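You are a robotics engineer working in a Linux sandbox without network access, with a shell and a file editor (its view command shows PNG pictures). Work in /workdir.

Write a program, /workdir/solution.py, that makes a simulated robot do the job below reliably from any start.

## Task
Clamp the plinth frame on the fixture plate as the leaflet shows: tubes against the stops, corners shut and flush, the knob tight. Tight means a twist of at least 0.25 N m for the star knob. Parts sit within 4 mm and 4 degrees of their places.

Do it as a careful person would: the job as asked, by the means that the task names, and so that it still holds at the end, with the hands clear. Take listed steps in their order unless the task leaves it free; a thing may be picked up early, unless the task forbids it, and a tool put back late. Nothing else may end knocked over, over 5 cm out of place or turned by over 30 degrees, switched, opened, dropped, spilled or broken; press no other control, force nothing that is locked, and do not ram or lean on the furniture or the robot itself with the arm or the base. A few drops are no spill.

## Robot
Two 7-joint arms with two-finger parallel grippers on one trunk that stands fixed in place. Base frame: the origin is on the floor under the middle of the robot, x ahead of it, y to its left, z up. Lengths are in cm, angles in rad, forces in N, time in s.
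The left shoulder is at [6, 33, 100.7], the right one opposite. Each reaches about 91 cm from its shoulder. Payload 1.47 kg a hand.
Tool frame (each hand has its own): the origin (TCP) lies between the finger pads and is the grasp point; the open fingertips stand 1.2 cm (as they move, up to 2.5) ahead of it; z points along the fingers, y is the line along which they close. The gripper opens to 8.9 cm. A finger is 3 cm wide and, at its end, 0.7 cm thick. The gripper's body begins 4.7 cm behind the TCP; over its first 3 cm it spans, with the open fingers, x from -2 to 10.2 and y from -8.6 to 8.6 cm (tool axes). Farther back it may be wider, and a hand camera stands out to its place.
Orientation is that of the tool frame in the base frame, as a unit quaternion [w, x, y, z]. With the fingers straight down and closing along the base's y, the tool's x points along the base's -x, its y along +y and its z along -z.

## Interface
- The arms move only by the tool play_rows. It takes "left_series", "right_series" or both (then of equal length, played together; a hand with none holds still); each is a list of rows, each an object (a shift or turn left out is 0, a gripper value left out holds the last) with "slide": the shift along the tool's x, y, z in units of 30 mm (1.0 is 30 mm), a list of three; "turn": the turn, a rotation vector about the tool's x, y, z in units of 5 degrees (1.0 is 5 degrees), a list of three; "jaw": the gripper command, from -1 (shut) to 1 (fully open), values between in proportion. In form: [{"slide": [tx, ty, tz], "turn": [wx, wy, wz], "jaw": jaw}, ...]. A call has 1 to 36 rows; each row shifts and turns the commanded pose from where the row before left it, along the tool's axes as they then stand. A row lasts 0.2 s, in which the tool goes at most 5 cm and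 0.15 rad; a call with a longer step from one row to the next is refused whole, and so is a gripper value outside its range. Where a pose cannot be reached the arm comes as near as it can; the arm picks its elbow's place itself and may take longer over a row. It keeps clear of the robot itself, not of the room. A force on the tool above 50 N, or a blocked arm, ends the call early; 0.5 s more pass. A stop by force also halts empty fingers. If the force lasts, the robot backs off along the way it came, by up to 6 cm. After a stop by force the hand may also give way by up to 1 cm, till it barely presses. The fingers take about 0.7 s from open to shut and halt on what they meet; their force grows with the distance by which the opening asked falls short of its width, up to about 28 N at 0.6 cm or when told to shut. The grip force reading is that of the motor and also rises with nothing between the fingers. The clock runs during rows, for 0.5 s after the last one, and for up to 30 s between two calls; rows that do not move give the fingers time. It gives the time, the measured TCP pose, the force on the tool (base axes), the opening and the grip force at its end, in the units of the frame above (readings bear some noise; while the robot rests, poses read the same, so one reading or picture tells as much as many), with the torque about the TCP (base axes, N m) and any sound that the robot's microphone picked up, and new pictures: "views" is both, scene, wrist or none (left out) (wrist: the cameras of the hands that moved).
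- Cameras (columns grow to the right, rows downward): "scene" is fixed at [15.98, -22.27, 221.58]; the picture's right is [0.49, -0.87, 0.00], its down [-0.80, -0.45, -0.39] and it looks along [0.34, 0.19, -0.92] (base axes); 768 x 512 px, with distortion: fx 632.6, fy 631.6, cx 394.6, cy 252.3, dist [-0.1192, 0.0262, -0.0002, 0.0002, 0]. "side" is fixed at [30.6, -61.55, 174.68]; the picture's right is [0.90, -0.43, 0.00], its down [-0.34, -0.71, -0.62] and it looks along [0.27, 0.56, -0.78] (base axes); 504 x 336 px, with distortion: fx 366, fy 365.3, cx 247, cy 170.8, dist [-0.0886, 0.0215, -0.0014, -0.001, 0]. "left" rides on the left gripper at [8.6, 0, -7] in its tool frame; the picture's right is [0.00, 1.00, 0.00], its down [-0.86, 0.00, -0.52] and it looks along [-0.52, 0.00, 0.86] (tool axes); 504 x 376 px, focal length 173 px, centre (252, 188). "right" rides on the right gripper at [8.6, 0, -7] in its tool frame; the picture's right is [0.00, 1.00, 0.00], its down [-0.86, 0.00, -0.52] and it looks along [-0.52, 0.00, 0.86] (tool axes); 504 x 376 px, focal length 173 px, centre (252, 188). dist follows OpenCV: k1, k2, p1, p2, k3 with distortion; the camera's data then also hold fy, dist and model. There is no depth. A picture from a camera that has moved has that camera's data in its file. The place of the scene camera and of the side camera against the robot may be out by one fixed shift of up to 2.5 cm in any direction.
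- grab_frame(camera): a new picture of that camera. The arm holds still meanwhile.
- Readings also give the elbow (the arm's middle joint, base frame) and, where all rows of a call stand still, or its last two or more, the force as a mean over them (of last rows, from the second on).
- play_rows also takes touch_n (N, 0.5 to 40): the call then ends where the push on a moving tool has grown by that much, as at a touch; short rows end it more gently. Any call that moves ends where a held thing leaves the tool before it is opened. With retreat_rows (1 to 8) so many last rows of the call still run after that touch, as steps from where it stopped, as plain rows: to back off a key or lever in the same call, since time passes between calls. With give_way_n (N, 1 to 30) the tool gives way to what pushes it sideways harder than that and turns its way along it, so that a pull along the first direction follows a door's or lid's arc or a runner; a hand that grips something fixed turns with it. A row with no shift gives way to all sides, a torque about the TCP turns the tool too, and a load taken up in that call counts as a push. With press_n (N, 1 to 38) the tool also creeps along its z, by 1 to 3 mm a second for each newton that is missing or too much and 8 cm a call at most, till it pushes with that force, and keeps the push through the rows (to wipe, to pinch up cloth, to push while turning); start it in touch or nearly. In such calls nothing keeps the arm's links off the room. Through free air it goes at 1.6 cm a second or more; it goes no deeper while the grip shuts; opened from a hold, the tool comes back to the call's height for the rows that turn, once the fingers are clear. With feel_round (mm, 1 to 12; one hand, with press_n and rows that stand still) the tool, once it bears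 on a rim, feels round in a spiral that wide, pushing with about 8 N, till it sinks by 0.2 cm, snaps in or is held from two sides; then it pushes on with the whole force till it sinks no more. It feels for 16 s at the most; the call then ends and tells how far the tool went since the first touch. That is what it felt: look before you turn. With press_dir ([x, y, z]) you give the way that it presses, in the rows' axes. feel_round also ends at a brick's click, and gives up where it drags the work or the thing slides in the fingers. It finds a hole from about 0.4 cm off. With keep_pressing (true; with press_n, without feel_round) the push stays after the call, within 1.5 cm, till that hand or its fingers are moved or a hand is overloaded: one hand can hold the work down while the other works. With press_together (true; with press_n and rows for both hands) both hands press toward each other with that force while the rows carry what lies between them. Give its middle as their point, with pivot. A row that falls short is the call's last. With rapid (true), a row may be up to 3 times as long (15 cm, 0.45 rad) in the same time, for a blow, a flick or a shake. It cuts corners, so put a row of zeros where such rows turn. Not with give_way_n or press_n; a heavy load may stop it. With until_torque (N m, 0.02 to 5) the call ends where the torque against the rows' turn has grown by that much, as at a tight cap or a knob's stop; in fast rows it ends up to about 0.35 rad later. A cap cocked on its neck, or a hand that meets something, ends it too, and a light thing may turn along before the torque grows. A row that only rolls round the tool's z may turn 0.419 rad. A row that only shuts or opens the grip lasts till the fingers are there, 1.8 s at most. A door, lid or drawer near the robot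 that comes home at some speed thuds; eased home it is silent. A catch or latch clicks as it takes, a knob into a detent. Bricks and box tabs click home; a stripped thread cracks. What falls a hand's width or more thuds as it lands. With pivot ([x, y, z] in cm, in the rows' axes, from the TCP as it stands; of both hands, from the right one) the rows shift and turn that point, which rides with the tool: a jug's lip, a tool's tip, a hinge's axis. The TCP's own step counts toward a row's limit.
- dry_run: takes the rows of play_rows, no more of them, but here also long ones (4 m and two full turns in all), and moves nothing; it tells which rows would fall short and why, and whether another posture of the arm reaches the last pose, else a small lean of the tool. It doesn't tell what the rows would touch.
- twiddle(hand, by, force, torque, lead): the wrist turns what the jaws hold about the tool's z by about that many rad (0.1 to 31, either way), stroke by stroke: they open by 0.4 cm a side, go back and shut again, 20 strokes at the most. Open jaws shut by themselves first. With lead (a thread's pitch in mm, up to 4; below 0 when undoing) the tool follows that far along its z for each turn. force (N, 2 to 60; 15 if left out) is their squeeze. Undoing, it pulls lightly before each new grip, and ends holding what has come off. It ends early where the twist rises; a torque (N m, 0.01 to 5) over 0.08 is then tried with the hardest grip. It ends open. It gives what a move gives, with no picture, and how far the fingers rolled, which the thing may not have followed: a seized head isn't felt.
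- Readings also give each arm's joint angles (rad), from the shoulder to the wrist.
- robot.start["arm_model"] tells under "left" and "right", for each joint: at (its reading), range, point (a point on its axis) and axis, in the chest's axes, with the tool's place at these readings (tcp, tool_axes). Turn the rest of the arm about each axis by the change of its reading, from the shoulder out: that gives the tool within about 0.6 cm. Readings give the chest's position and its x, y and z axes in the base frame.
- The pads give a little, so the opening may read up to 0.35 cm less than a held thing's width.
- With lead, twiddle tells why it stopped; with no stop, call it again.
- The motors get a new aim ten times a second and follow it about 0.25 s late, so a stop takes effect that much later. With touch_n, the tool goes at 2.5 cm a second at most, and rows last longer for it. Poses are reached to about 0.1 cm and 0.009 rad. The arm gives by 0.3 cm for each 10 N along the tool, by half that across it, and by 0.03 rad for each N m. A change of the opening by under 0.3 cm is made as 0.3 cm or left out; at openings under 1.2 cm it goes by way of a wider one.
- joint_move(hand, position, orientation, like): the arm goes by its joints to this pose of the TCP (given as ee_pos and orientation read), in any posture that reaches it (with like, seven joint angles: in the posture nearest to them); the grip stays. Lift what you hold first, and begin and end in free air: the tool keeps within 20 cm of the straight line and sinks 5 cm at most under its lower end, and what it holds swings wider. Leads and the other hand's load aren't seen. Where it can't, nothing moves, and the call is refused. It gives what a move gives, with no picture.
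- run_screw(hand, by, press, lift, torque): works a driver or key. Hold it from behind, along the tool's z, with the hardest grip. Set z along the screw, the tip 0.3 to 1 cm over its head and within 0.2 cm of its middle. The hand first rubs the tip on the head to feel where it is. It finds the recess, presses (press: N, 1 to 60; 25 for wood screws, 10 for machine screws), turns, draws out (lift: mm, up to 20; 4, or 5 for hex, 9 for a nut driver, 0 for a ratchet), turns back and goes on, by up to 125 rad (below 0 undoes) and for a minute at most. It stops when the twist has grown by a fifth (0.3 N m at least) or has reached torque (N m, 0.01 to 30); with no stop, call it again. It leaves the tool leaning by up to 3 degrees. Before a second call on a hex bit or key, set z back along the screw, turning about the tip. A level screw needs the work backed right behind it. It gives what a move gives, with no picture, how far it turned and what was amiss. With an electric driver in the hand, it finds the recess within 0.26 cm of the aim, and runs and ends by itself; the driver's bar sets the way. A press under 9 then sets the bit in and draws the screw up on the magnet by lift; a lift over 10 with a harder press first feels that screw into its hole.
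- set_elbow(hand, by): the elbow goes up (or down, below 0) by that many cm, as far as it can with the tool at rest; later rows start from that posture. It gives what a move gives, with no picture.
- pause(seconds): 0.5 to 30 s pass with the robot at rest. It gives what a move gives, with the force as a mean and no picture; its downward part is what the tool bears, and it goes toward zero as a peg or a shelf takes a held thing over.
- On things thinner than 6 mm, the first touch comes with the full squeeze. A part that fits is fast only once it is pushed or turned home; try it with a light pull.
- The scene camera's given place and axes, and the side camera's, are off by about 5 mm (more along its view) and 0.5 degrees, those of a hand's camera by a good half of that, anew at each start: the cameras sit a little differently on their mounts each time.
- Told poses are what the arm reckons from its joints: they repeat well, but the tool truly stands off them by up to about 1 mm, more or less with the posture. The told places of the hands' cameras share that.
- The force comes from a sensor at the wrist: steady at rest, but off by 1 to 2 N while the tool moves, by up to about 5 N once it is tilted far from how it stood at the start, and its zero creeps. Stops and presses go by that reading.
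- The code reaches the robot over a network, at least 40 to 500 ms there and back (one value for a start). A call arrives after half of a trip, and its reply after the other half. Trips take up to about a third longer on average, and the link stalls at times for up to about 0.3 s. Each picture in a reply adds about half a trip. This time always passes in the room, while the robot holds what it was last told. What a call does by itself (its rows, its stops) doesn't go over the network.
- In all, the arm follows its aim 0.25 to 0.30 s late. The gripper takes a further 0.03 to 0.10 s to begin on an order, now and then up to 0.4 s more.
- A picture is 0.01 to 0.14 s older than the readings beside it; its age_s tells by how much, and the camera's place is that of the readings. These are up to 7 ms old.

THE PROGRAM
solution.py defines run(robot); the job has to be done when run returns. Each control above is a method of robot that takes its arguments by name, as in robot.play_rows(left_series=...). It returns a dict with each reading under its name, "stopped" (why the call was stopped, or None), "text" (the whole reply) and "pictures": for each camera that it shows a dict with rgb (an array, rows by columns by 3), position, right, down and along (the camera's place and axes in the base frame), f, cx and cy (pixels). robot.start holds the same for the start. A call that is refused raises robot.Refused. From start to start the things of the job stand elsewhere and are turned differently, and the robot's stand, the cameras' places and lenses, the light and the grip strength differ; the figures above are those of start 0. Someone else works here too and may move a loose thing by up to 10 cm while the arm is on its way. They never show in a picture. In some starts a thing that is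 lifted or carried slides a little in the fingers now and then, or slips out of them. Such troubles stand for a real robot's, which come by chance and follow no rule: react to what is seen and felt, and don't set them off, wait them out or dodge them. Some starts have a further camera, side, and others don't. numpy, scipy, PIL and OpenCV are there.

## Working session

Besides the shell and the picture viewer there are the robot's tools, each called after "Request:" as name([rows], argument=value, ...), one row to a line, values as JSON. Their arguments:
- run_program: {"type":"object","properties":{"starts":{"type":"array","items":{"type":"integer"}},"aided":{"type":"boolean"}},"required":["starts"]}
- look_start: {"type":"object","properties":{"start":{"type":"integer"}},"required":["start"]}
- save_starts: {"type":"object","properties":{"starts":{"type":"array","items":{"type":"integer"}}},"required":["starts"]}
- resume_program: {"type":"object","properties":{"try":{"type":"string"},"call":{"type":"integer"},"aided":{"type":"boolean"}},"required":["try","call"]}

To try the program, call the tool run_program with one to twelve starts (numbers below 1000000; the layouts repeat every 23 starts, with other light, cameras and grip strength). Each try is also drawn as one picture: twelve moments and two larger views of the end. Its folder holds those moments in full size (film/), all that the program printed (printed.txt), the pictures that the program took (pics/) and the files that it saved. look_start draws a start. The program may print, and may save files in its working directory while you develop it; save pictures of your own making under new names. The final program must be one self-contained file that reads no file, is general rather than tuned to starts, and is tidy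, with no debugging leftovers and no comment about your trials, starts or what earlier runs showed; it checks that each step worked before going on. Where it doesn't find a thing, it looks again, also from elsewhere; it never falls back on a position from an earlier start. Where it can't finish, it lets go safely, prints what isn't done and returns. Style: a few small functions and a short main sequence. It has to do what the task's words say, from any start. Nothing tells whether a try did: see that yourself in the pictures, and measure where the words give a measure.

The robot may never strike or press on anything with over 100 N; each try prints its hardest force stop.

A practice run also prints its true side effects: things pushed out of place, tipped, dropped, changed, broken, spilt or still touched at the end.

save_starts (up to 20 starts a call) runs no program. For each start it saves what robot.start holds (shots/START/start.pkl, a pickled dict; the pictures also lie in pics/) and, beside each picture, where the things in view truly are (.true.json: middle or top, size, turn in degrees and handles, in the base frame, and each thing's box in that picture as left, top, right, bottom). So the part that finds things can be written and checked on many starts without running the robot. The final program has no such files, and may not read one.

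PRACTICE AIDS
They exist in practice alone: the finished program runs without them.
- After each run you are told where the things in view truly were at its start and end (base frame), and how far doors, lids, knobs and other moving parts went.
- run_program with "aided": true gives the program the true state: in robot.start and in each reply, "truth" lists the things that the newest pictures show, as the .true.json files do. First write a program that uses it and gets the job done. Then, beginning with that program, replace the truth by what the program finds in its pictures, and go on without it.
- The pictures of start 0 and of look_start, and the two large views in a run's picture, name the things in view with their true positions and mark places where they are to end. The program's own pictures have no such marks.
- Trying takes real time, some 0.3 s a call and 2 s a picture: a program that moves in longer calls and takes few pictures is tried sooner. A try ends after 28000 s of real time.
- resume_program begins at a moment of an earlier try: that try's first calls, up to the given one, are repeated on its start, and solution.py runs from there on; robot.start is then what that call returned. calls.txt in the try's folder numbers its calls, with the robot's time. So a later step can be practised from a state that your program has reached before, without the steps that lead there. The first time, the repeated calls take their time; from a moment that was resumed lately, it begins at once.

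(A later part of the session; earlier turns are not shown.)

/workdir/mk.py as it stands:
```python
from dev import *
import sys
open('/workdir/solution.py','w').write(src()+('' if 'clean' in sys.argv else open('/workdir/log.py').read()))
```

View /workdir/runs/015_start2/film.png

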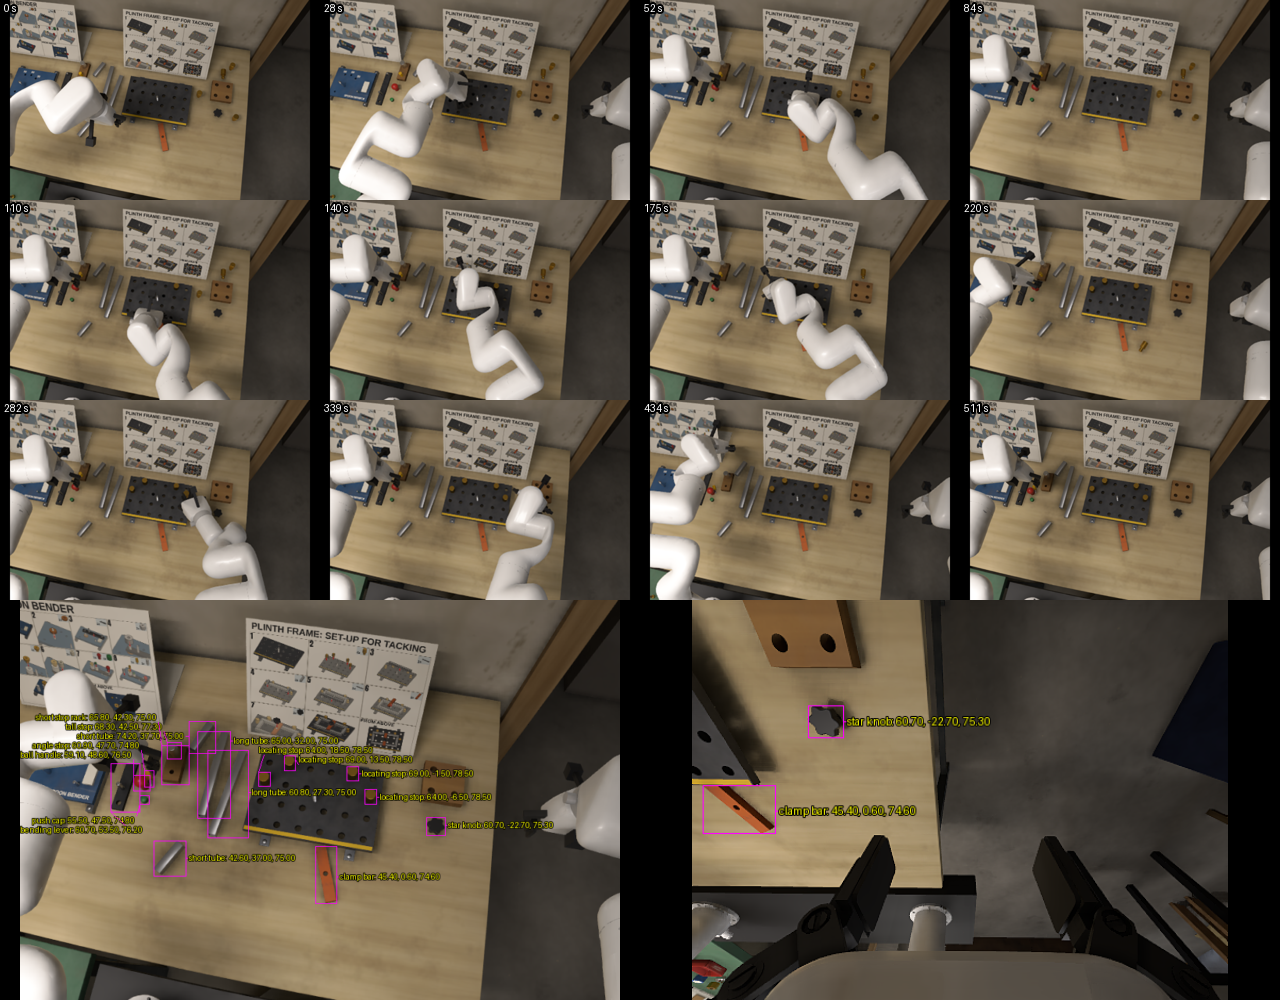

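```bash
cd /workdir && ls && wc -l src/* log.py mk.py
```

```text
cal.py
col.py
dev.py
dims.py
ex1.py
ex2.py
ex3.py
ex4.py
ex5.py
ex6.py
ex7.py
ex8.py
geo.py
kin.py
lib0.py
log.py
lp.py
ls_truth.py
mk.py
mont.py
ov.py
pics
runs
shots
solution.py
src
start0
t_cal.py
t_dbg.py
t_find.py
t_plan.py
t_plate.py
t_plate2.py
t_stock.py
tr.py
v
  112 src/a_base.py
   59 src/a_parts.py
   99 src/b_view.py
  109 src/c_search.py
  115 src/d_find.py
  119 src/e_bench.py
  141 src/f_hand.py
  232 src/g_plan.py
  308 src/h_job.py
   77 log.py
    3 mk.py
 1374 total
```

```bash
cd /workdir && cat src/a_base.py src/a_parts.py src/b_view.py
```

```text
"""Clamps the plinth frame on the fixture plate, in the order that the leaflet shows.

Lengths are in cm and angles in degrees. A pose is a 4 x 4 matrix in the base frame. The
plate's frame has its origin at the foot of the stud, with x away from the yellow stripe.
"""
import functools
import itertools
from dataclasses import dataclass

import cv2
import numpy as np
from scipy import ndimage
from scipy.optimize import least_squares
from scipy.spatial import ConvexHull
from scipy.spatial.transform import Rotation

BENCH = 74.0
PLATE_TOP = 78.0
STUD_HEIGHT = 4.3
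HOLES = np.array([(x, y, 0) for x in np.arange(-7.5, 8, 5) for y in np.arange(-12.5, 13, 5)])
HOLE_RADIUS = 0.78
UP = np.array([0.0, 0.0, 1.0])


class Trouble(Exception):
    """A step went wrong; the message tells how."""


# ---------------------------------------------------------------- geometry

def pose(position=(0, 0, 0), yaw=0.0, pitch=0.0, roll=0.0):
    out = np.eye(4)
    out[:3, :3] = Rotation.from_euler('ZYX', [yaw, pitch, roll], degrees=True).as_matrix()
    out[:3, 3] = position
    return out


def tool_pose(position, heading=0.0, tilt=0.0, roll=0.0):
    """Fingers down with the camera toward `heading`; `tilt` swings the fingers that way."""
    return pose(position, heading, -tilt, 180 + roll)


def inv(frame):
    return np.linalg.inv(frame)


def apply(frame, points):
    """The points as seen from outside this frame, or from outside each of a stack of frames."""
    shift = frame[:3, 3] if frame.ndim == 2 else frame[:, None, :3, 3]
    return np.asarray(points, float) @ np.swapaxes(frame[..., :3, :3], -1, -2) + shift


def shifted(frame, by):
    out = frame.copy()
    out[:3, 3] += by
    return out


def yaw_of(frame):
    return np.degrees(np.arctan2(frame[1, 0], frame[0, 0]))


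def wrap(angle, period=360.0):
    return (angle + period / 2) % period - period / 2


def apart(a, b):
    """The level distance between two poses."""
    return np.linalg.norm(a[:2, 3] - b[:2, 3])


def corners(xs, ys, zs):
    return np.array(list(itertools.product(xs, ys, zs)), float)


def disc(radius, z=0.0, count=24):
    angle = np.arange(count) * 2 * np.pi / count
    return np.stack([radius * np.cos(angle), radius * np.sin(angle), np.full(count, z)], -1)


def cylinder(radius, z0, z1):
    return np.vstack([disc(radius, z0), disc(radius, z1)])


# ---------------------------------------------------------------- the hand's shape

CAMERA = np.array([8.6, 0.0, -7.0])
CAMERA_TILT = 31.0
FULL_OPENING = 8.9


def fingertip(opening):
    """How far the fingertips stand ahead of the TCP."""
    return np.interp(opening, [0, 2.5, 4, 6, 8.9], [2.47, 2.53, 2.45, 2.14, 1.27])


def finger_elbow(opening):
    """Where the fingers' links stand out farthest, as y and z in the tool frame."""
    openings = [0, 2.5, 6, 8.9]
    return np.interp(opening, openings, [5.4, 6.5, 7.8, 8.6]), np.interp(opening, openings, [-4, -4.3, -5, -6])


def finger_shape(opening):
    """The fingers and their links, as convex pieces in the tool frame."""
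    half, tip = opening / 2, fingertip(opening)
    elbow_y, elbow_z = finger_elbow(opening)
    pad = np.vstack([corners((-1.6, 1.6), (half, half + 0.75), (tip,)),
                     corners((-1.6, 1.6), (half, half + 1.3), (tip - 4.2,))])
    link = np.vstack([corners((-1.6, 1.6), (half, half + 2.0), (tip - 4.2,)),
                      corners((-1.0, 1.0), (elbow_y,), (elbow_z,)),
                      corners((-1.6, 1.6), (0.5,), (-4.9,))])
    return [piece * (1, side, 1) for piece in (pad, link) for side in (1, -1)]


# ---------------------------------------------------------------- the things on the bench

@dataclass(frozen=True, eq=False)
class Kind:
    """A shape, with its origin at the middle of its foot and its length along x."""
    name: str
    count: int
    colour: str
    pieces: list      # convex point sets
    top: np.ndarray   # the outline of its top face
    period: float     # turning it by this much changes nothing

    @property
    def height(self):
        return self.top[:, 2].max()


@dataclass(eq=False)
class Part:
    kind: Kind
    pose: np.ndarray
    score: float = 1.0

    @property
    def pieces(self):
        return [apply(self.pose, piece) for piece in self.kind.pieces]

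    @property
    def upright(self):
        return self.pose[2, 2] > 0.9


def block(name, count, colour, length, width, height):
    box = corners((-length / 2, length / 2), (-width / 2, width / 2), (0, height))
    return Kind(name, count, colour, [box], box[[1, 3, 7, 5]], 180)


def star(z):
    rim = disc(1.0, count=36)
    return rim * (1.825 + 0.275 * np.cos(np.arange(36) * np.pi / 3))[:, None] + z * UP


LONG = block('long tube', 2, 'grey', 22.4, 2, 2)
SHORT = block('short tube', 2, 'grey', 8.3, 2, 2)
BAR = block('clamp bar', 1, 'orange', 12.8, 2.5, 1.2)
STOP = Kind('locating stop', 4, 'brass', [cylinder(1.25, 2, 5), cylinder(0.8, 0, 2)],
            disc(1.25, 5), 15)
KNOB = Kind('star knob', 1, 'grey', [np.vstack([star(1.3), star(2.7)]), cylinder(1, 0, 1.3)],
            star(2.7), 60)
RACK = block('rack', 1, 'brown', 10, 10, 2.4)
PLATE = Kind('plate', 1, 'grey', [corners((-10, 10), (-15, 15), (-4, 0)),
                                  cylinder(0.5, 0, STUD_HEIGHT)], disc(0.5, STUD_HEIGHT), 360)
BOARD = np.array([(0, -21, 0.4), (0, 21, 0.4), (13.4, 21, 26.5), (13.4, -21, 26.5)])
LEAFLET = Kind('leaflet', 2, 'grey', [np.vstack([BOARD, corners((0, 19.3), (-21, 21), (0,))])],
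               BOARD, 360)
RACK_FLOOR = 0.4
LYING = pose((-2.5, 0, 1.25), pitch=90)


# ---------------------------------------------------------------- pictures

class View:
    """A picture from a hand's camera. `mount` corrects the camera's told place and axes."""

    def __init__(self, picture, tool, opening, mount):
        self.rgb = picture['rgb'].astype(np.float32)
        self.shades = cv2.GaussianBlur(np.sqrt(self.rgb), (0, 0), 0.6)
        self.focal = picture['f']
        self.centre = np.array([picture['cx'], picture['cy']]) - 0.5
        self.told_place = np.array(picture['position'], float)
        self.told_axes = np.array([picture['right'], picture['down'], picture['along']]).T
        self.tool, self.opening = tool, opening
        self.set_mount(mount)
        self.clear = self.clear_of_hand()
        self.plate = np.zeros_like(self.clear)

    def set_mount(self, mount):
        self.place = self.told_place + self.told_axes @ mount[:3]
        self.axes = self.told_axes @ Rotation.from_rotvec(mount[3:]).as_matrix()

    def pixel(self, points):
        local = (points - self.place) @ self.axes
        return local[..., :2] / np.maximum(local[..., 2:], 0.05) * self.focal + self.centre

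    def on_level(self, pixels, z):
        flat = (pixels - self.centre) / self.focal
        rays = np.concatenate([flat, np.ones_like(flat[..., :1])], -1) @ self.axes.T
        return self.place + rays * (z - self.place[2]) / np.minimum(rays[..., 2:], -1e-3)

    def outline(self, points):
        hull = cv2.convexHull(self.pixel(points).astype(np.float32))
        return hull[:, 0].astype(float)

    def mask(self, pieces, grow=0):
        """The pixels that these convex pieces cover."""
        out = np.zeros(self.rgb.shape[:2], np.uint8)
        for piece in pieces:
            hull = np.clip(self.outline(piece), -4000, 4000)
            cv2.fillConvexPoly(out, np.round(hull * 16).astype(np.int32), 1, shift=4)
        if grow:
            out = cv2.dilate(out, np.ones((2 * grow + 1, 2 * grow + 1), np.uint8))
        return out > 0

    def clear_of_hand(self):
        palm = corners((-2, 3.2), (-5.2, 5.2), (-4.7, -8.0))
        pieces = [apply(self.tool, piece) for piece in finger_shape(self.opening) + [palm]]
        return np.pad(~self.mask(pieces, grow=6)[4:-4, 4:-4], 4)

    def read(self, layer, pixels):
        grid = pixels.reshape(-1, *pixels.shape[-2:]).astype(np.float32)
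        values = cv2.remap(np.asarray(layer, np.float32), grid, None, cv2.INTER_LINEAR)
        return values.reshape(pixels.shape[:-1] + layer.shape[2:])

    def sample(self, layer, points):
        """The layer's values where these points show, and 0 outside the picture."""
        return self.read(layer, self.pixel(points))

    def shows(self, points):
        """1 for the points that neither the hand, a leaflet nor the plate hides, else 0."""
        low = points[..., 2].max() < PLATE_TOP - 0.1
        return self.sample(self.clear & ~self.plate if low else self.clear, points)

    def log_colour(self):
        log = np.log(cv2.GaussianBlur(self.rgb, (0, 0), 0.7) + 3)
        return np.stack([log[..., 0] - log[..., 1], log[..., 1] - log[..., 2], log[..., 1]], -1)

    def sort_colours(self, wood):
        """Rates each pixel for each material, against the colour of the bench's wood."""
        red, yellow, light = np.moveaxis(self.log_colour() - wood, -1, 0)
        grey = ramp(yellow, -0.08, -0.2) * ramp(red, 0.1, 0.03)
        glare = ramp(light, 0.35, 0.55)
        brass = ramp(yellow - 1.6 * red, 0.02, 0.14) * ramp(yellow + light, -1.0, -0.6)
        self.layers = {
            'wood': ramp(abs(red), 0.1, 0.06) * ramp(abs(yellow), 0.16, 0.1),
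            'grey': grey,
            'steel': grey * ramp(light, -0.85, -0.55),
            'dark': grey * ramp(light, -0.1, -0.5),
            'brass': np.maximum(brass, glare),
            'orange': ramp(red - 0.2 * yellow, 0.2, 0.34),
            'brown': (ramp(red, 0.08, 0.13) * ramp(red, 0.33, 0.27)
                      * ramp(yellow - 1.6 * red, 0.1, 0.02)),
        }


def ramp(values, low, high):
    return np.clip((values - low) / (high - low), 0, 1)


def wood_colour(views):
    """The commonest warm colour in these views."""
    pixels = np.vstack([view.log_colour()[view.clear][::7] for view in views])
    pixels = pixels[pixels[:, 2] > np.median(pixels[:, 2])]
    colour = np.median(pixels[pixels[:, 1] > np.percentile(pixels[:, 1], 50)], axis=0)
    for _ in range(3):
        colour = np.median(pixels[np.all(abs(pixels - colour)[:, :2] < 0.08, axis=1)], axis=0)
    return colour
```

```bash
cd /workdir && cat src/c_search.py src/d_find.py
```

```text
# ---------------------------------------------------------------- searching the bench

CELL = 0.25
MAP_CORNER = np.array([24.0, -50.0])
MAP = np.stack(np.meshgrid(np.arange(24, 102, CELL), np.arange(-50, 84, CELL), indexing='ij'), -1)


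def cell_of(points):
    cells = np.round((points[..., :2] - MAP_CORNER) / CELL).astype(int)
    return tuple(np.clip(cells[..., k], 0, MAP.shape[k] - 1) for k in range(2))


def map_at(z):
    return np.dstack([MAP, np.full(MAP.shape[:2], z)])


def evidence(views, colour, z):
    """For each cell at this level: 1 where the views show the colour, -1 where not, 0 unseen."""
    total, weight, points = 0.0, 0.02, map_at(z)
    for view in views:
        value = view.sample(view.layers[colour], points)
        say = view.shows(points) * (2 - value) * (20 / np.linalg.norm(points - view.place, axis=-1)) ** 2
        total, weight = total + say * (2 * value - 1), weight + say
    return (total / weight).astype(np.float32)


def patch(xs, ys):
    """Points that fill a rectangle."""
    return corners(np.arange(xs[0], xs[1] + 1e-6, 0.15), np.arange(ys[0], ys[1] + 1e-6, 0.15), [0])


def match(maps, pattern, yaws):
    """Slides weighted patches over their maps; gives the best score and its yaw for each cell."""
    scores = np.zeros((len(yaws), *MAP.shape[:2]), np.float32)
    for key, patches in pattern.items():
        points = np.vstack([points for points, _ in patches])
        weights = np.concatenate([np.full(len(p), weight / len(p)) for p, weight in patches])
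        for score, yaw in zip(scores, yaws):
            cells = np.round(apply(pose(yaw=yaw), points)[:, :2] / CELL).astype(int)
            reach = abs(cells).max(axis=0)
            kernel = np.zeros(2 * reach + 1, np.float32)
            np.add.at(kernel, tuple((cells + reach).T), weights)
            score += cv2.filter2D(maps[key], -1, kernel, borderType=cv2.BORDER_CONSTANT)
    return scores.max(axis=0), np.asarray(yaws)[scores.argmax(axis=0)]


def find_plate(views):
    """The plate's rough pose: a dark rectangle with a yellow stripe along one long side."""
    sides = np.vstack([patch((-10, 10), (15.3, 16.5)), patch((-10, 10), (-16.5, -15.3))])
    pattern = {'dark': [(patch((-8.6, 9.7), (-14.7, 14.7)), 0.4), (sides, -0.3)],
               'brass': [(patch((-9.7, -9.1), (-14.7, 14.7)), 0.3)]}
    maps = {colour: evidence(views, colour, PLATE_TOP) for colour in pattern}
    score, yaw = match(maps, pattern, np.arange(-60, 61, 2))
    best = np.unravel_index(np.argmax(score), score.shape)
    return pose((*MAP[best], PLATE_TOP), yaw[best]) if score[best] > 0.5 else None


def hole_pixels(view, plate, parts=()):
    """Where the holes that no part hides show in this view: their places on the plate and their pixels."""
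    clear = view.clear & ~view.mask([piece for part in parts for piece in part.pieces], grow=1)
    step, span = 0.05, np.arange(-40, 41)
    window = np.stack(np.meshgrid(span, span, [0], indexing='ij'), -1)[:, :, 0] * step
    ring = np.exp(-((np.linalg.norm(window, axis=-1) - HOLE_RADIUS) / 0.1) ** 2)[20:-20, 20:-20]
    places, pixels = [], []
    for hole in HOLES:
        points = apply(plate, hole + window)
        if view.sample(clear, points[22:-22, 22:-22]).min() < 0.99:
            continue
        shades = ndimage.gaussian_filter(view.sample(view.rgb, points), (2, 2, 0))
        slope = np.linalg.norm(np.gradient(shades, axis=(0, 1)), axis=(0, -1))
        answer = cv2.matchTemplate(np.sqrt(slope), ring.astype(np.float32), cv2.TM_CCOEFF_NORMED)
        if answer.max() > 0.5:
            peak = np.array(ndimage.center_of_mass(np.maximum(answer - 0.9 * answer.max(), 0)))
            places.append(hole)
            pixels.append(view.pixel(apply(plate, hole + (*(peak - 20) * step, 0))))
    return np.reshape(places, (-1, 3)), np.reshape(pixels, (-1, 2))


def calibrate(views, plate):
    """Fits the plate's pose and the camera's mount to the plate's holes."""
    def misfit(x, holes):
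        gaps = []
        for view, (places, pixels) in zip(views, holes):
            view.set_mount(x[4:])
            gaps.append((view.on_level(pixels, x[2]) - apply(pose(x[:3], x[3]), places)).ravel())
        return np.r_[np.concatenate(gaps), x[2] - PLATE_TOP, x[4:7] / 10, x[7:] * 5]

    x = np.r_[plate[:3, 3], yaw_of(plate), np.zeros(6)]
    for _ in range(3):
        holes = [hole_pixels(view, pose(x[:3], x[3])) for view in views]
        fit = least_squares(misfit, x, args=(holes,), loss='soft_l1', f_scale=0.04)
        x = fit.x
        misfit(x, holes)
    return pose(x[:3], x[3]), x[4:], np.percentile(abs(fit.fun), 80)


def register(view, plate, parts):
    """The plate's pose as this one view has it, which takes out the arm's own error."""
    places, pixels = hole_pixels(view, plate, parts)
    guess = np.r_[plate[:3, 3], yaw_of(plate)]

    def misfit(x):
        gaps = view.on_level(pixels, x[2]) - apply(pose(x[:3], x[3]), places)
        return np.r_[gaps.ravel(), (x - guess) * (0.1, 0.1, 0.3, 0.05)]

    x = least_squares(misfit, guess, loss='cauchy', f_scale=0.04).x if len(places) > 2 else guess
    return pose(x[:3], x[3])


# ---------------------------------------------------------------- finding the parts

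def along(outline, count):
    """The same number of points on each side of an outline, and the way that side runs."""
    sides = np.roll(outline, -1, axis=0) - outline
    shares = (np.arange(count) + 0.5) / count
    points = outline[:, None] + sides[:, None] * shares[:, None]
    return points.reshape(-1, 3), np.repeat(sides, count, axis=0)


def edges_of(view, part):
    """Points on the part's edges, in its own frame, and their normals in the picture."""
    outlines = [part.kind.top] if part.upright else []
    if part.kind is STOP:
        for piece in STOP.pieces[:1 if part.upright else 2]:
            pixels = view.pixel(apply(part.pose, piece)).astype(np.float32)
            outlines.append(piece[cv2.convexHull(pixels, returnPoints=False)[:, 0]])
    points, runs = map(np.vstack, zip(*[along(line, max(2, 64 // len(line))) for line in outlines]))
    runs = view.pixel(apply(part.pose, points + runs / 50)) - view.pixel(apply(part.pose, points))
    normals = runs[:, ::-1] * (1, -1) / (np.linalg.norm(runs, axis=1, keepdims=True) + 1e-9)
    return points, normals


def contrasts(view, part, poses, gap):
    """The contrast across each edge point at each of these poses, and which points show."""
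    points, normals = edges_of(view, part)
    shown = view.shows(apply(part.pose, points))
    pixels = view.pixel(apply(poses, points))
    steps = view.read(view.shades, pixels + gap * normals) - view.read(view.shades, pixels - gap * normals)
    return np.linalg.norm(steps, axis=-1), shown


def nudges(span, turn):
    """A grid of small level moves."""
    moves = corners(*[np.linspace(-1, 1, 7)] * 2, np.linspace(-1, 1, 7) if turn else [0])
    return np.array([pose((x * span, y * span, 0), yaw * turn) for x, y, yaw in moves])


def refine(views, part, span=0.6):
    """Shifts and turns the part till its edges lie on those of the pictures, and scores it."""
    lever = np.linalg.norm(np.vstack(part.kind.pieces)[:, :2], axis=1).max()
    while span > 0.03:
        turn = 0 if part.kind is STOP and part.upright else np.degrees(span / lever)
        turn *= 2 if part.kind is KNOB else 1
        middle = pose(apply(part.pose, UP * part.kind.height / 2))
        poses = middle @ nudges(span, turn) @ inv(middle) @ part.pose
        total = np.zeros(len(poses))
        for view in views:
            scale = view.focal / np.linalg.norm(view.place - middle[:3, 3])
            contrast, shown = contrasts(view, part, poses, max(1.0, span * scale / 3))
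            total += np.sqrt(contrast) @ shown * scale
        part = Part(part.kind, poses[np.argmax(total)] if total.any() else part.pose)
        span /= 2
    return Part(part.kind, part.pose, likeness(views, part))


def likeness(views, part):
    """From 0 to 1: how well the pictures bear out the part's colour and edges."""
    if part.kind is STOP:
        inside = np.vstack([disc(0.7, z, 8) for z in ((2.6, 3.5, 4.6) if part.upright else (1, 3, 4.3))])
    else:
        middle, rim = part.kind.top.mean(axis=0), along(part.kind.top, 48 // len(part.kind.top))[0]
        inside = np.vstack([middle + (rim - middle) * share for share in (0.4, 0.75)])
    inside = apply(part.pose, inside)
    colour, edge = np.zeros(2), np.zeros(2)
    for view in views:
        weight = (20 / np.linalg.norm(view.place - part.pose[:3, 3])) ** 2
        shown = view.shows(inside)
        colour += weight * np.array([view.sample(view.layers[part.kind.colour], inside) @ shown, shown.sum()]) / len(shown)
        contrast, shown = contrasts(view, part, part.pose[None], 1.5)
        edge += weight * np.array([ramp(contrast[0], 0.25, 0.75) @ shown, shown.sum()]) / len(shown)
    return colour[0] / (colour[1] + 0.02) * edge[0] / (edge[1] + 0.02)


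def ring(inner, outer):
    points = patch((-outer, outer), (-outer, outer))
    radius = np.linalg.norm(points, axis=1)
    return points[(radius >= inner) & (radius <= outer)]


def pattern_of(kind, lying):
    """Levels over the floor, each with weighted patches where the colour is or is not."""
    if lying:
        return {1.25: [(patch((-0.3, 2.3), (-1, 1)), 0.3), (patch((-2.2, -0.6), (-0.5, 0.5)), 0.2),
                       (ring(3.1, 3.8), -0.1), (patch((-2.4, -0.8), (1.1, 1.6)), -0.1),
                       (patch((-2.4, -0.8), (-1.6, -1.1)), -0.1)],
                4.5: [(patch((-2, 2), (-0.5, 0.5)), -0.2)]}
    if kind is STOP:
        return {z: [(ring(0, 1.05), 0.3), (ring(1.6, 2.2), -0.2)] for z in (2.9, 4.8)}
    if kind is KNOB:
        return {2.4: [(ring(0, 1.6), 0.5), (ring(2.4, 3.0), -0.5)]}
    if kind is LEAFLET:
        return {0.5: [(patch((0.3, 3), (-20.7, 20.7)), 0.3), (patch((-2.5, -0.5), (-21, 21)), -0.3)]
                + [(patch((0.3, 4), (18.5, 20.7)) * (1, side, 1), 0.1) for side in (1, -1)]
                + [(patch((0, 10), (21.4, 23)) * (1, side, 1), -0.1) for side in (1, -1)]}
    x, y, z = kind.top.max(axis=0)
    flanks = [patch((-x, x), (y + 0.3, y + 0.9)), patch((x + 0.3, x + 1.2), (-y, y))]
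    tips = patch((x - 1.5, x - 0.2), (0.2 - y, y - 0.2))
    return {z: [(patch((0.2 - x, x - 0.2), (0.2 - y, y - 0.2)), 0.4), (tips, 0.1), (-tips, 0.1)]
            + [(flank * side, -0.1) for flank in flanks for side in (1, -1)]}


def candidates(views, kind, floor, where, lying=False):
    """Rough poses at which the pictures suggest a thing of this kind."""
    pattern = pattern_of(kind, lying)
    maps = {z: evidence(views, kind.colour, floor + z) for z in pattern}
    yaws = (np.arange(0, 360, 10) if lying else [0] if kind in (STOP, KNOB)
            else np.arange(-20, 21, 2) if kind is LEAFLET else np.arange(0, 180, 3))
    score, yaw = match(maps, pattern, yaws)
    peaks = np.argwhere((score == ndimage.maximum_filter(score, 11)) & (score > 0.3) & where)
    for cell in sorted(map(tuple, peaks), key=lambda cell: -score[cell])[:kind.count + 3]:
        frame = pose((*MAP[cell], floor), yaw[cell])
        yield Part(kind, frame @ LYING if lying else frame, score[cell])
```

```bash
cd /workdir && cat src/e_bench.py src/f_hand.py
```

```text
# ---------------------------------------------------------------- the bench as a height map

def stamp(heights, pieces):
    """Raises the map to the upper faces of these convex pieces."""
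    for piece in pieces:
        low, high = cell_of(piece.min(axis=0)), cell_of(piece.max(axis=0))
        window = np.s_[low[0]:high[0] + 1, low[1]:high[1] + 1]
        rim, faces = ConvexHull(piece[:, :2]).equations, ConvexHull(piece).equations
        roof = faces[faces[:, 2] > 0.05]
        inside = (MAP[window] @ rim[:, :2].T + rim[:, 2]).max(axis=-1) < CELL / 4
        top = (-(MAP[window] @ roof[:, :2].T + roof[:, 3]) / roof[:, 2]).min(axis=-1)
        heights[window] = np.maximum(heights[window], np.where(inside, top, 0))
    return heights


def widen(heights, by):
    size = 2 * round(by / CELL) + 1
    return cv2.dilate(heights, cv2.getStructuringElement(cv2.MORPH_ELLIPSE, (size, size)))


def footprint(part):
    return stamp(np.zeros(MAP.shape[:2], np.float32), part.pieces) > 0


def bench_top(views):
    """The cells of the bench's top."""
    wood = ndimage.binary_opening(evidence(views, 'wood', BENCH) > 0.7, np.ones((13, 13)))
    hull = cv2.convexHull(np.argwhere(wood)[:, ::-1].astype(np.int32))
    return cv2.fillConvexPoly(np.zeros(wood.shape, np.uint8), hull, 1) > 0


def clutter(views, top, known):
    """The heights of whatever else stands on the bench: space that no view sees through."""
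    pixels = np.dstack(np.indices(views[0].clear.shape)[::-1]).astype(float)
    inner, layers = ndimage.binary_erosion(top, iterations=3), []
    for view in views:
        wood = view.clear & (view.layers['wood'] > 0.5)
        told = view.mask([piece for part in known for piece in part.pieces], grow=3)
        other = view.clear & ~wood & ~told & inner[cell_of(view.on_level(pixels, BENCH))]
        layers.append(np.dstack([wood, other]))
    heights = np.full(MAP.shape[:2], BENCH, np.float32)
    rising = np.ones(MAP.shape[:2], bool)
    for z in np.arange(BENCH + 0.5, BENCH + CLUTTER_HEIGHT, 1.0):
        votes = sum(view.sample(layer, map_at(z)) for view, layer in zip(views, layers))
        solid = ndimage.binary_opening((votes[..., 0] < 0.5) & (votes[..., 1] > 1.5), np.ones((3, 3)))
        rising = solid & ndimage.binary_dilation(rising, iterations=3)
        heights[rising] = z + 0.5
    return heights


CLUTTER_HEIGHT = 7.0


class Bench:
    """What is known to stand on the bench."""

    def __init__(self, plate):
        self.plate = Part(PLATE, plate)
        self.fixtures, self.loose, self.done = [], [], []
        self.clutter = self.top = None

    @property
    def fitted(self):
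        return [Part(step.kind, self.plate.pose @ step.place) for step in self.done]

    def heights(self, without=None):
        things = [self.plate] + self.fixtures + self.fitted + self.loose
        return stamp(self.clutter.copy(), [p for t in things if t is not without for p in t.pieces])

    def under_plate(self, part):
        """Whether the part would catch on the plate's rim if it were lifted."""
        rim = widen(footprint(self.plate).astype(np.uint8), 0.25)
        return part.pose[2, 3] < PLATE_TOP - 2.5 and rim[footprint(part)].any()

    def screen(self, view):
        """Tells a view what the plate and the leaflets hide in it."""
        view.plate = view.mask(self.plate.pieces[:1], grow=1)
        boards = [thing.pieces[0] for thing in self.fixtures if thing.kind is LEAFLET]
        view.clear &= ~view.mask(boards, grow=2)
        return view

    def settle(self, part):
        """Lifts a stop that stands in the rack to the floor of its hole."""
        racked = any(thing.kind is RACK and footprint(thing)[cell_of(part.pose[:3, 3])]
                     for thing in self.fixtures)
        if racked and part.kind is STOP and part.upright:
            part.pose[2, 3] = BENCH + RACK_FLOOR
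        return part

    def find(self, views, kind, taken):
        """The things of this kind in the views, but for those already fitted."""
        where, found = widen(self.top.astype(np.uint8), 1.0) > 0, []
        for lying in (False, True) if kind is STOP else (False,):
            for rough in candidates(views, kind, BENCH, where & ~taken, lying):
                part = refine(views, self.settle(rough), 0.8)
                part.score = (part.score + rough.score) / 2
                found.append(part)
        chosen = []
        for part in sorted(found, key=lambda part: -part.score):
            cells = footprint(part)
            wanted = len(chosen) + sum(done.kind is kind for done in self.fitted) < kind.count
            sure = part.score > (0.45 if kind in (LEAFLET, RACK) else 0.66)
            if wanted and sure and taken[cells].mean() < 0.25:
                chosen.append(part)
                taken |= cells & (kind is not RACK)
        return chosen

    def take_stock(self, views):
        self.fixtures, self.loose = [], []
        self.top = bench_top([self.screen(view) for view in views])
        taken = np.zeros(MAP.shape[:2], bool)
        self.fixtures = self.find(views, LEAFLET, taken)
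        self.fixtures += self.find([self.screen(view) for view in views], RACK, taken)
        for kind in (LONG, SHORT, BAR, KNOB, STOP):
            self.loose += self.find(views, kind, taken)
        known = [self.plate] + self.fixtures + self.fitted + self.loose
        self.clutter = clutter(views, self.top, known)


# ---------------------------------------------------------------- moving a hand

TRAVEL_HEIGHT = 89.0
TRAVEL_REACH = 66.0


def angles_of(frame):
    """Heading, tilt and roll of a tool pose."""
    upright = Rotation.from_matrix(frame[:3, :3] * (1, -1, -1))
    return upright.as_euler('ZYX', degrees=True) * (1, -1, 1)


def between(start, goal, stride, swing=6.5):
    """Poses in even steps from start (left out) to goal."""
    first = np.r_[start[:3, 3], angles_of(start)]
    change = np.r_[goal[:3, 3], angles_of(goal)] - first
    count = np.ceil(max(np.linalg.norm(change[:3]) / stride, abs(change[3:]).sum() / swing, 1))
    steps = first + change * np.arange(1, count + 1)[:, None] / count
    return [tool_pose(step[:3], *step[3:]) for step in steps]


def rows_along(poses):
    steps = [inv(here) @ there for here, there in zip(poses, poses[1:])]
    return [{'slide': (step[:3, 3] / 3).tolist(),
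             'turn': (Rotation.from_matrix(step[:3, :3]).as_rotvec(degrees=True) / 5).tolist()}
            for step in steps]


class Hand:
    """One arm: its readings, the pose it was last told, and its camera's corrections."""

    def __init__(self, robot, name):
        self.robot, self.name = robot, name
        self.side = 1 if name == 'left' else -1
        self.home = tool_pose((56, 42 * self.side, 97))
        self.mount, self.wood, self.plate = np.zeros(6), None, None
        self.load = None
        self.note(robot.start)

    def note(self, reply):
        self.reply = reply
        self.pose = pose(reply[f'{self.name}_ee_pos'])
        turn = np.roll(reply[f'{self.name}_orientation'], -1)
        self.pose[:3, :3] = Rotation.from_quat(turn).as_matrix()
        self.aim = self.pose
        self.opening = reply[f'{self.name}_grip_width']
        self.force = np.array(reply[f'{self.name}_force'])
        return reply['stopped']

    def play(self, rows, **options):
        """Plays the rows; gives the reason if they were stopped."""
        for first in range(0, len(rows), 36):
            series = {f'{self.name}_series': rows[first:first + 36]}
            stopped = self.note(self.robot.play_rows(**series, **options))
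            if stopped:
                return stopped
        return None

    def move(self, *goals, stride=3.5, **options):
        poses = [self.aim]
        for goal in goals:
            poses += between(poses[-1], goal, stride)
        stopped = self.play(rows_along(poses), **options)
        miss = self.pose[:3, 3] - poses[-1][:3, 3]
        if not stopped and np.linalg.norm(miss) < 0.25:
            self.aim = shifted(poses[-1], 0.3 * miss)
        return stopped

    def is_at(self, goal):
        return np.linalg.norm(self.pose[:3, 3] - goal[:3, 3]) < 0.6

    def go(self, *goals, **options):
        """A move that nothing should stop."""
        stopped = self.move(*goals, **options)
        if stopped or not self.is_at(goals[-1]):
            raise Trouble(f'the {self.name} hand did not get there: {stopped or "out of reach"}')

    def travel(self, goal):
        """Goes up, back from the leaflets, across, and down to the goal."""
        def over(frame, farthest=np.inf):
            x, _, z = frame[:3, 3]
            return shifted(frame, (min(farthest - x, 0), 0, max(TRAVEL_HEIGHT - z, 0)))

        def way_to(end):
            return over(self.aim), over(self.aim, TRAVEL_REACH), over(end, TRAVEL_REACH), over(end), end

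        stopped = self.move(*way_to(goal))
        if stopped:
            raise Trouble(f'the {self.name} hand did not get there: {stopped}')
        if not self.is_at(goal):
            high = shifted(over(self.aim, TRAVEL_REACH - 10), 8 * UP)
            self.move(*way_to(high))
            self.unfold(high)
            self.go(*way_to(goal))

    def touch(self, shift, stride=0.1, force=4):
        """Creeps by this shift or till it meets something; tells whether it did."""
        return bool(self.move(shifted(self.aim, shift), stride=stride, touch_n=force))

    def pressing(self, force):
        """The options of a call that presses straight down."""
        return {'press_n': force, 'press_dir': (-UP @ self.pose[:3, :3]).tolist()}

    def grip(self, opening):
        aim = self.aim
        self.play([{'jaw': float(np.clip(2 * opening / FULL_OPENING - 1, -1, 1))}])
        self.aim = aim

    def twisted(self):
        shoulder, _, upper_arm = self.reply[f'{self.name}_joint angles'][:3]
        return max(abs(shoulder), abs(upper_arm)) > 1.3

    def rest(self):
        if not self.is_at(self.home):
            self.travel(self.home)
        if self.twisted():
            self.unfold(self.home)

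    def unfold(self, goal):
        """Goes by the joints to a posture with every joint well inside its range."""
        turn = np.roll(Rotation.from_matrix(goal[:3, :3]).as_quat(), 1)
        try:
            self.note(self.robot.joint_move(hand=self.name, position=goal[:3, 3].tolist(),
                                            orientation=turn.tolist(), like=[0, 0.5, 0, 1.8, 0, 1, 0]))
        except self.robot.Refused as refusal:
            print('REFUSED', refusal)

    def look(self):
        picture = self.robot.grab_frame(camera=self.name)['pictures'][self.name]
        view = View(picture, self.pose, self.opening, self.mount)
        if self.wood is not None:
            view.sort_colours(self.wood)
        return view

    def look_from(self, place, heading=0.0, tilt=CAMERA_TILT):
        """A picture with the camera at this place; at the default tilt it looks straight down."""
        frame = tool_pose((0, 0, 0), heading, tilt)
        self.travel(shifted(frame, place - apply(frame, CAMERA)))
        return self.look()
```

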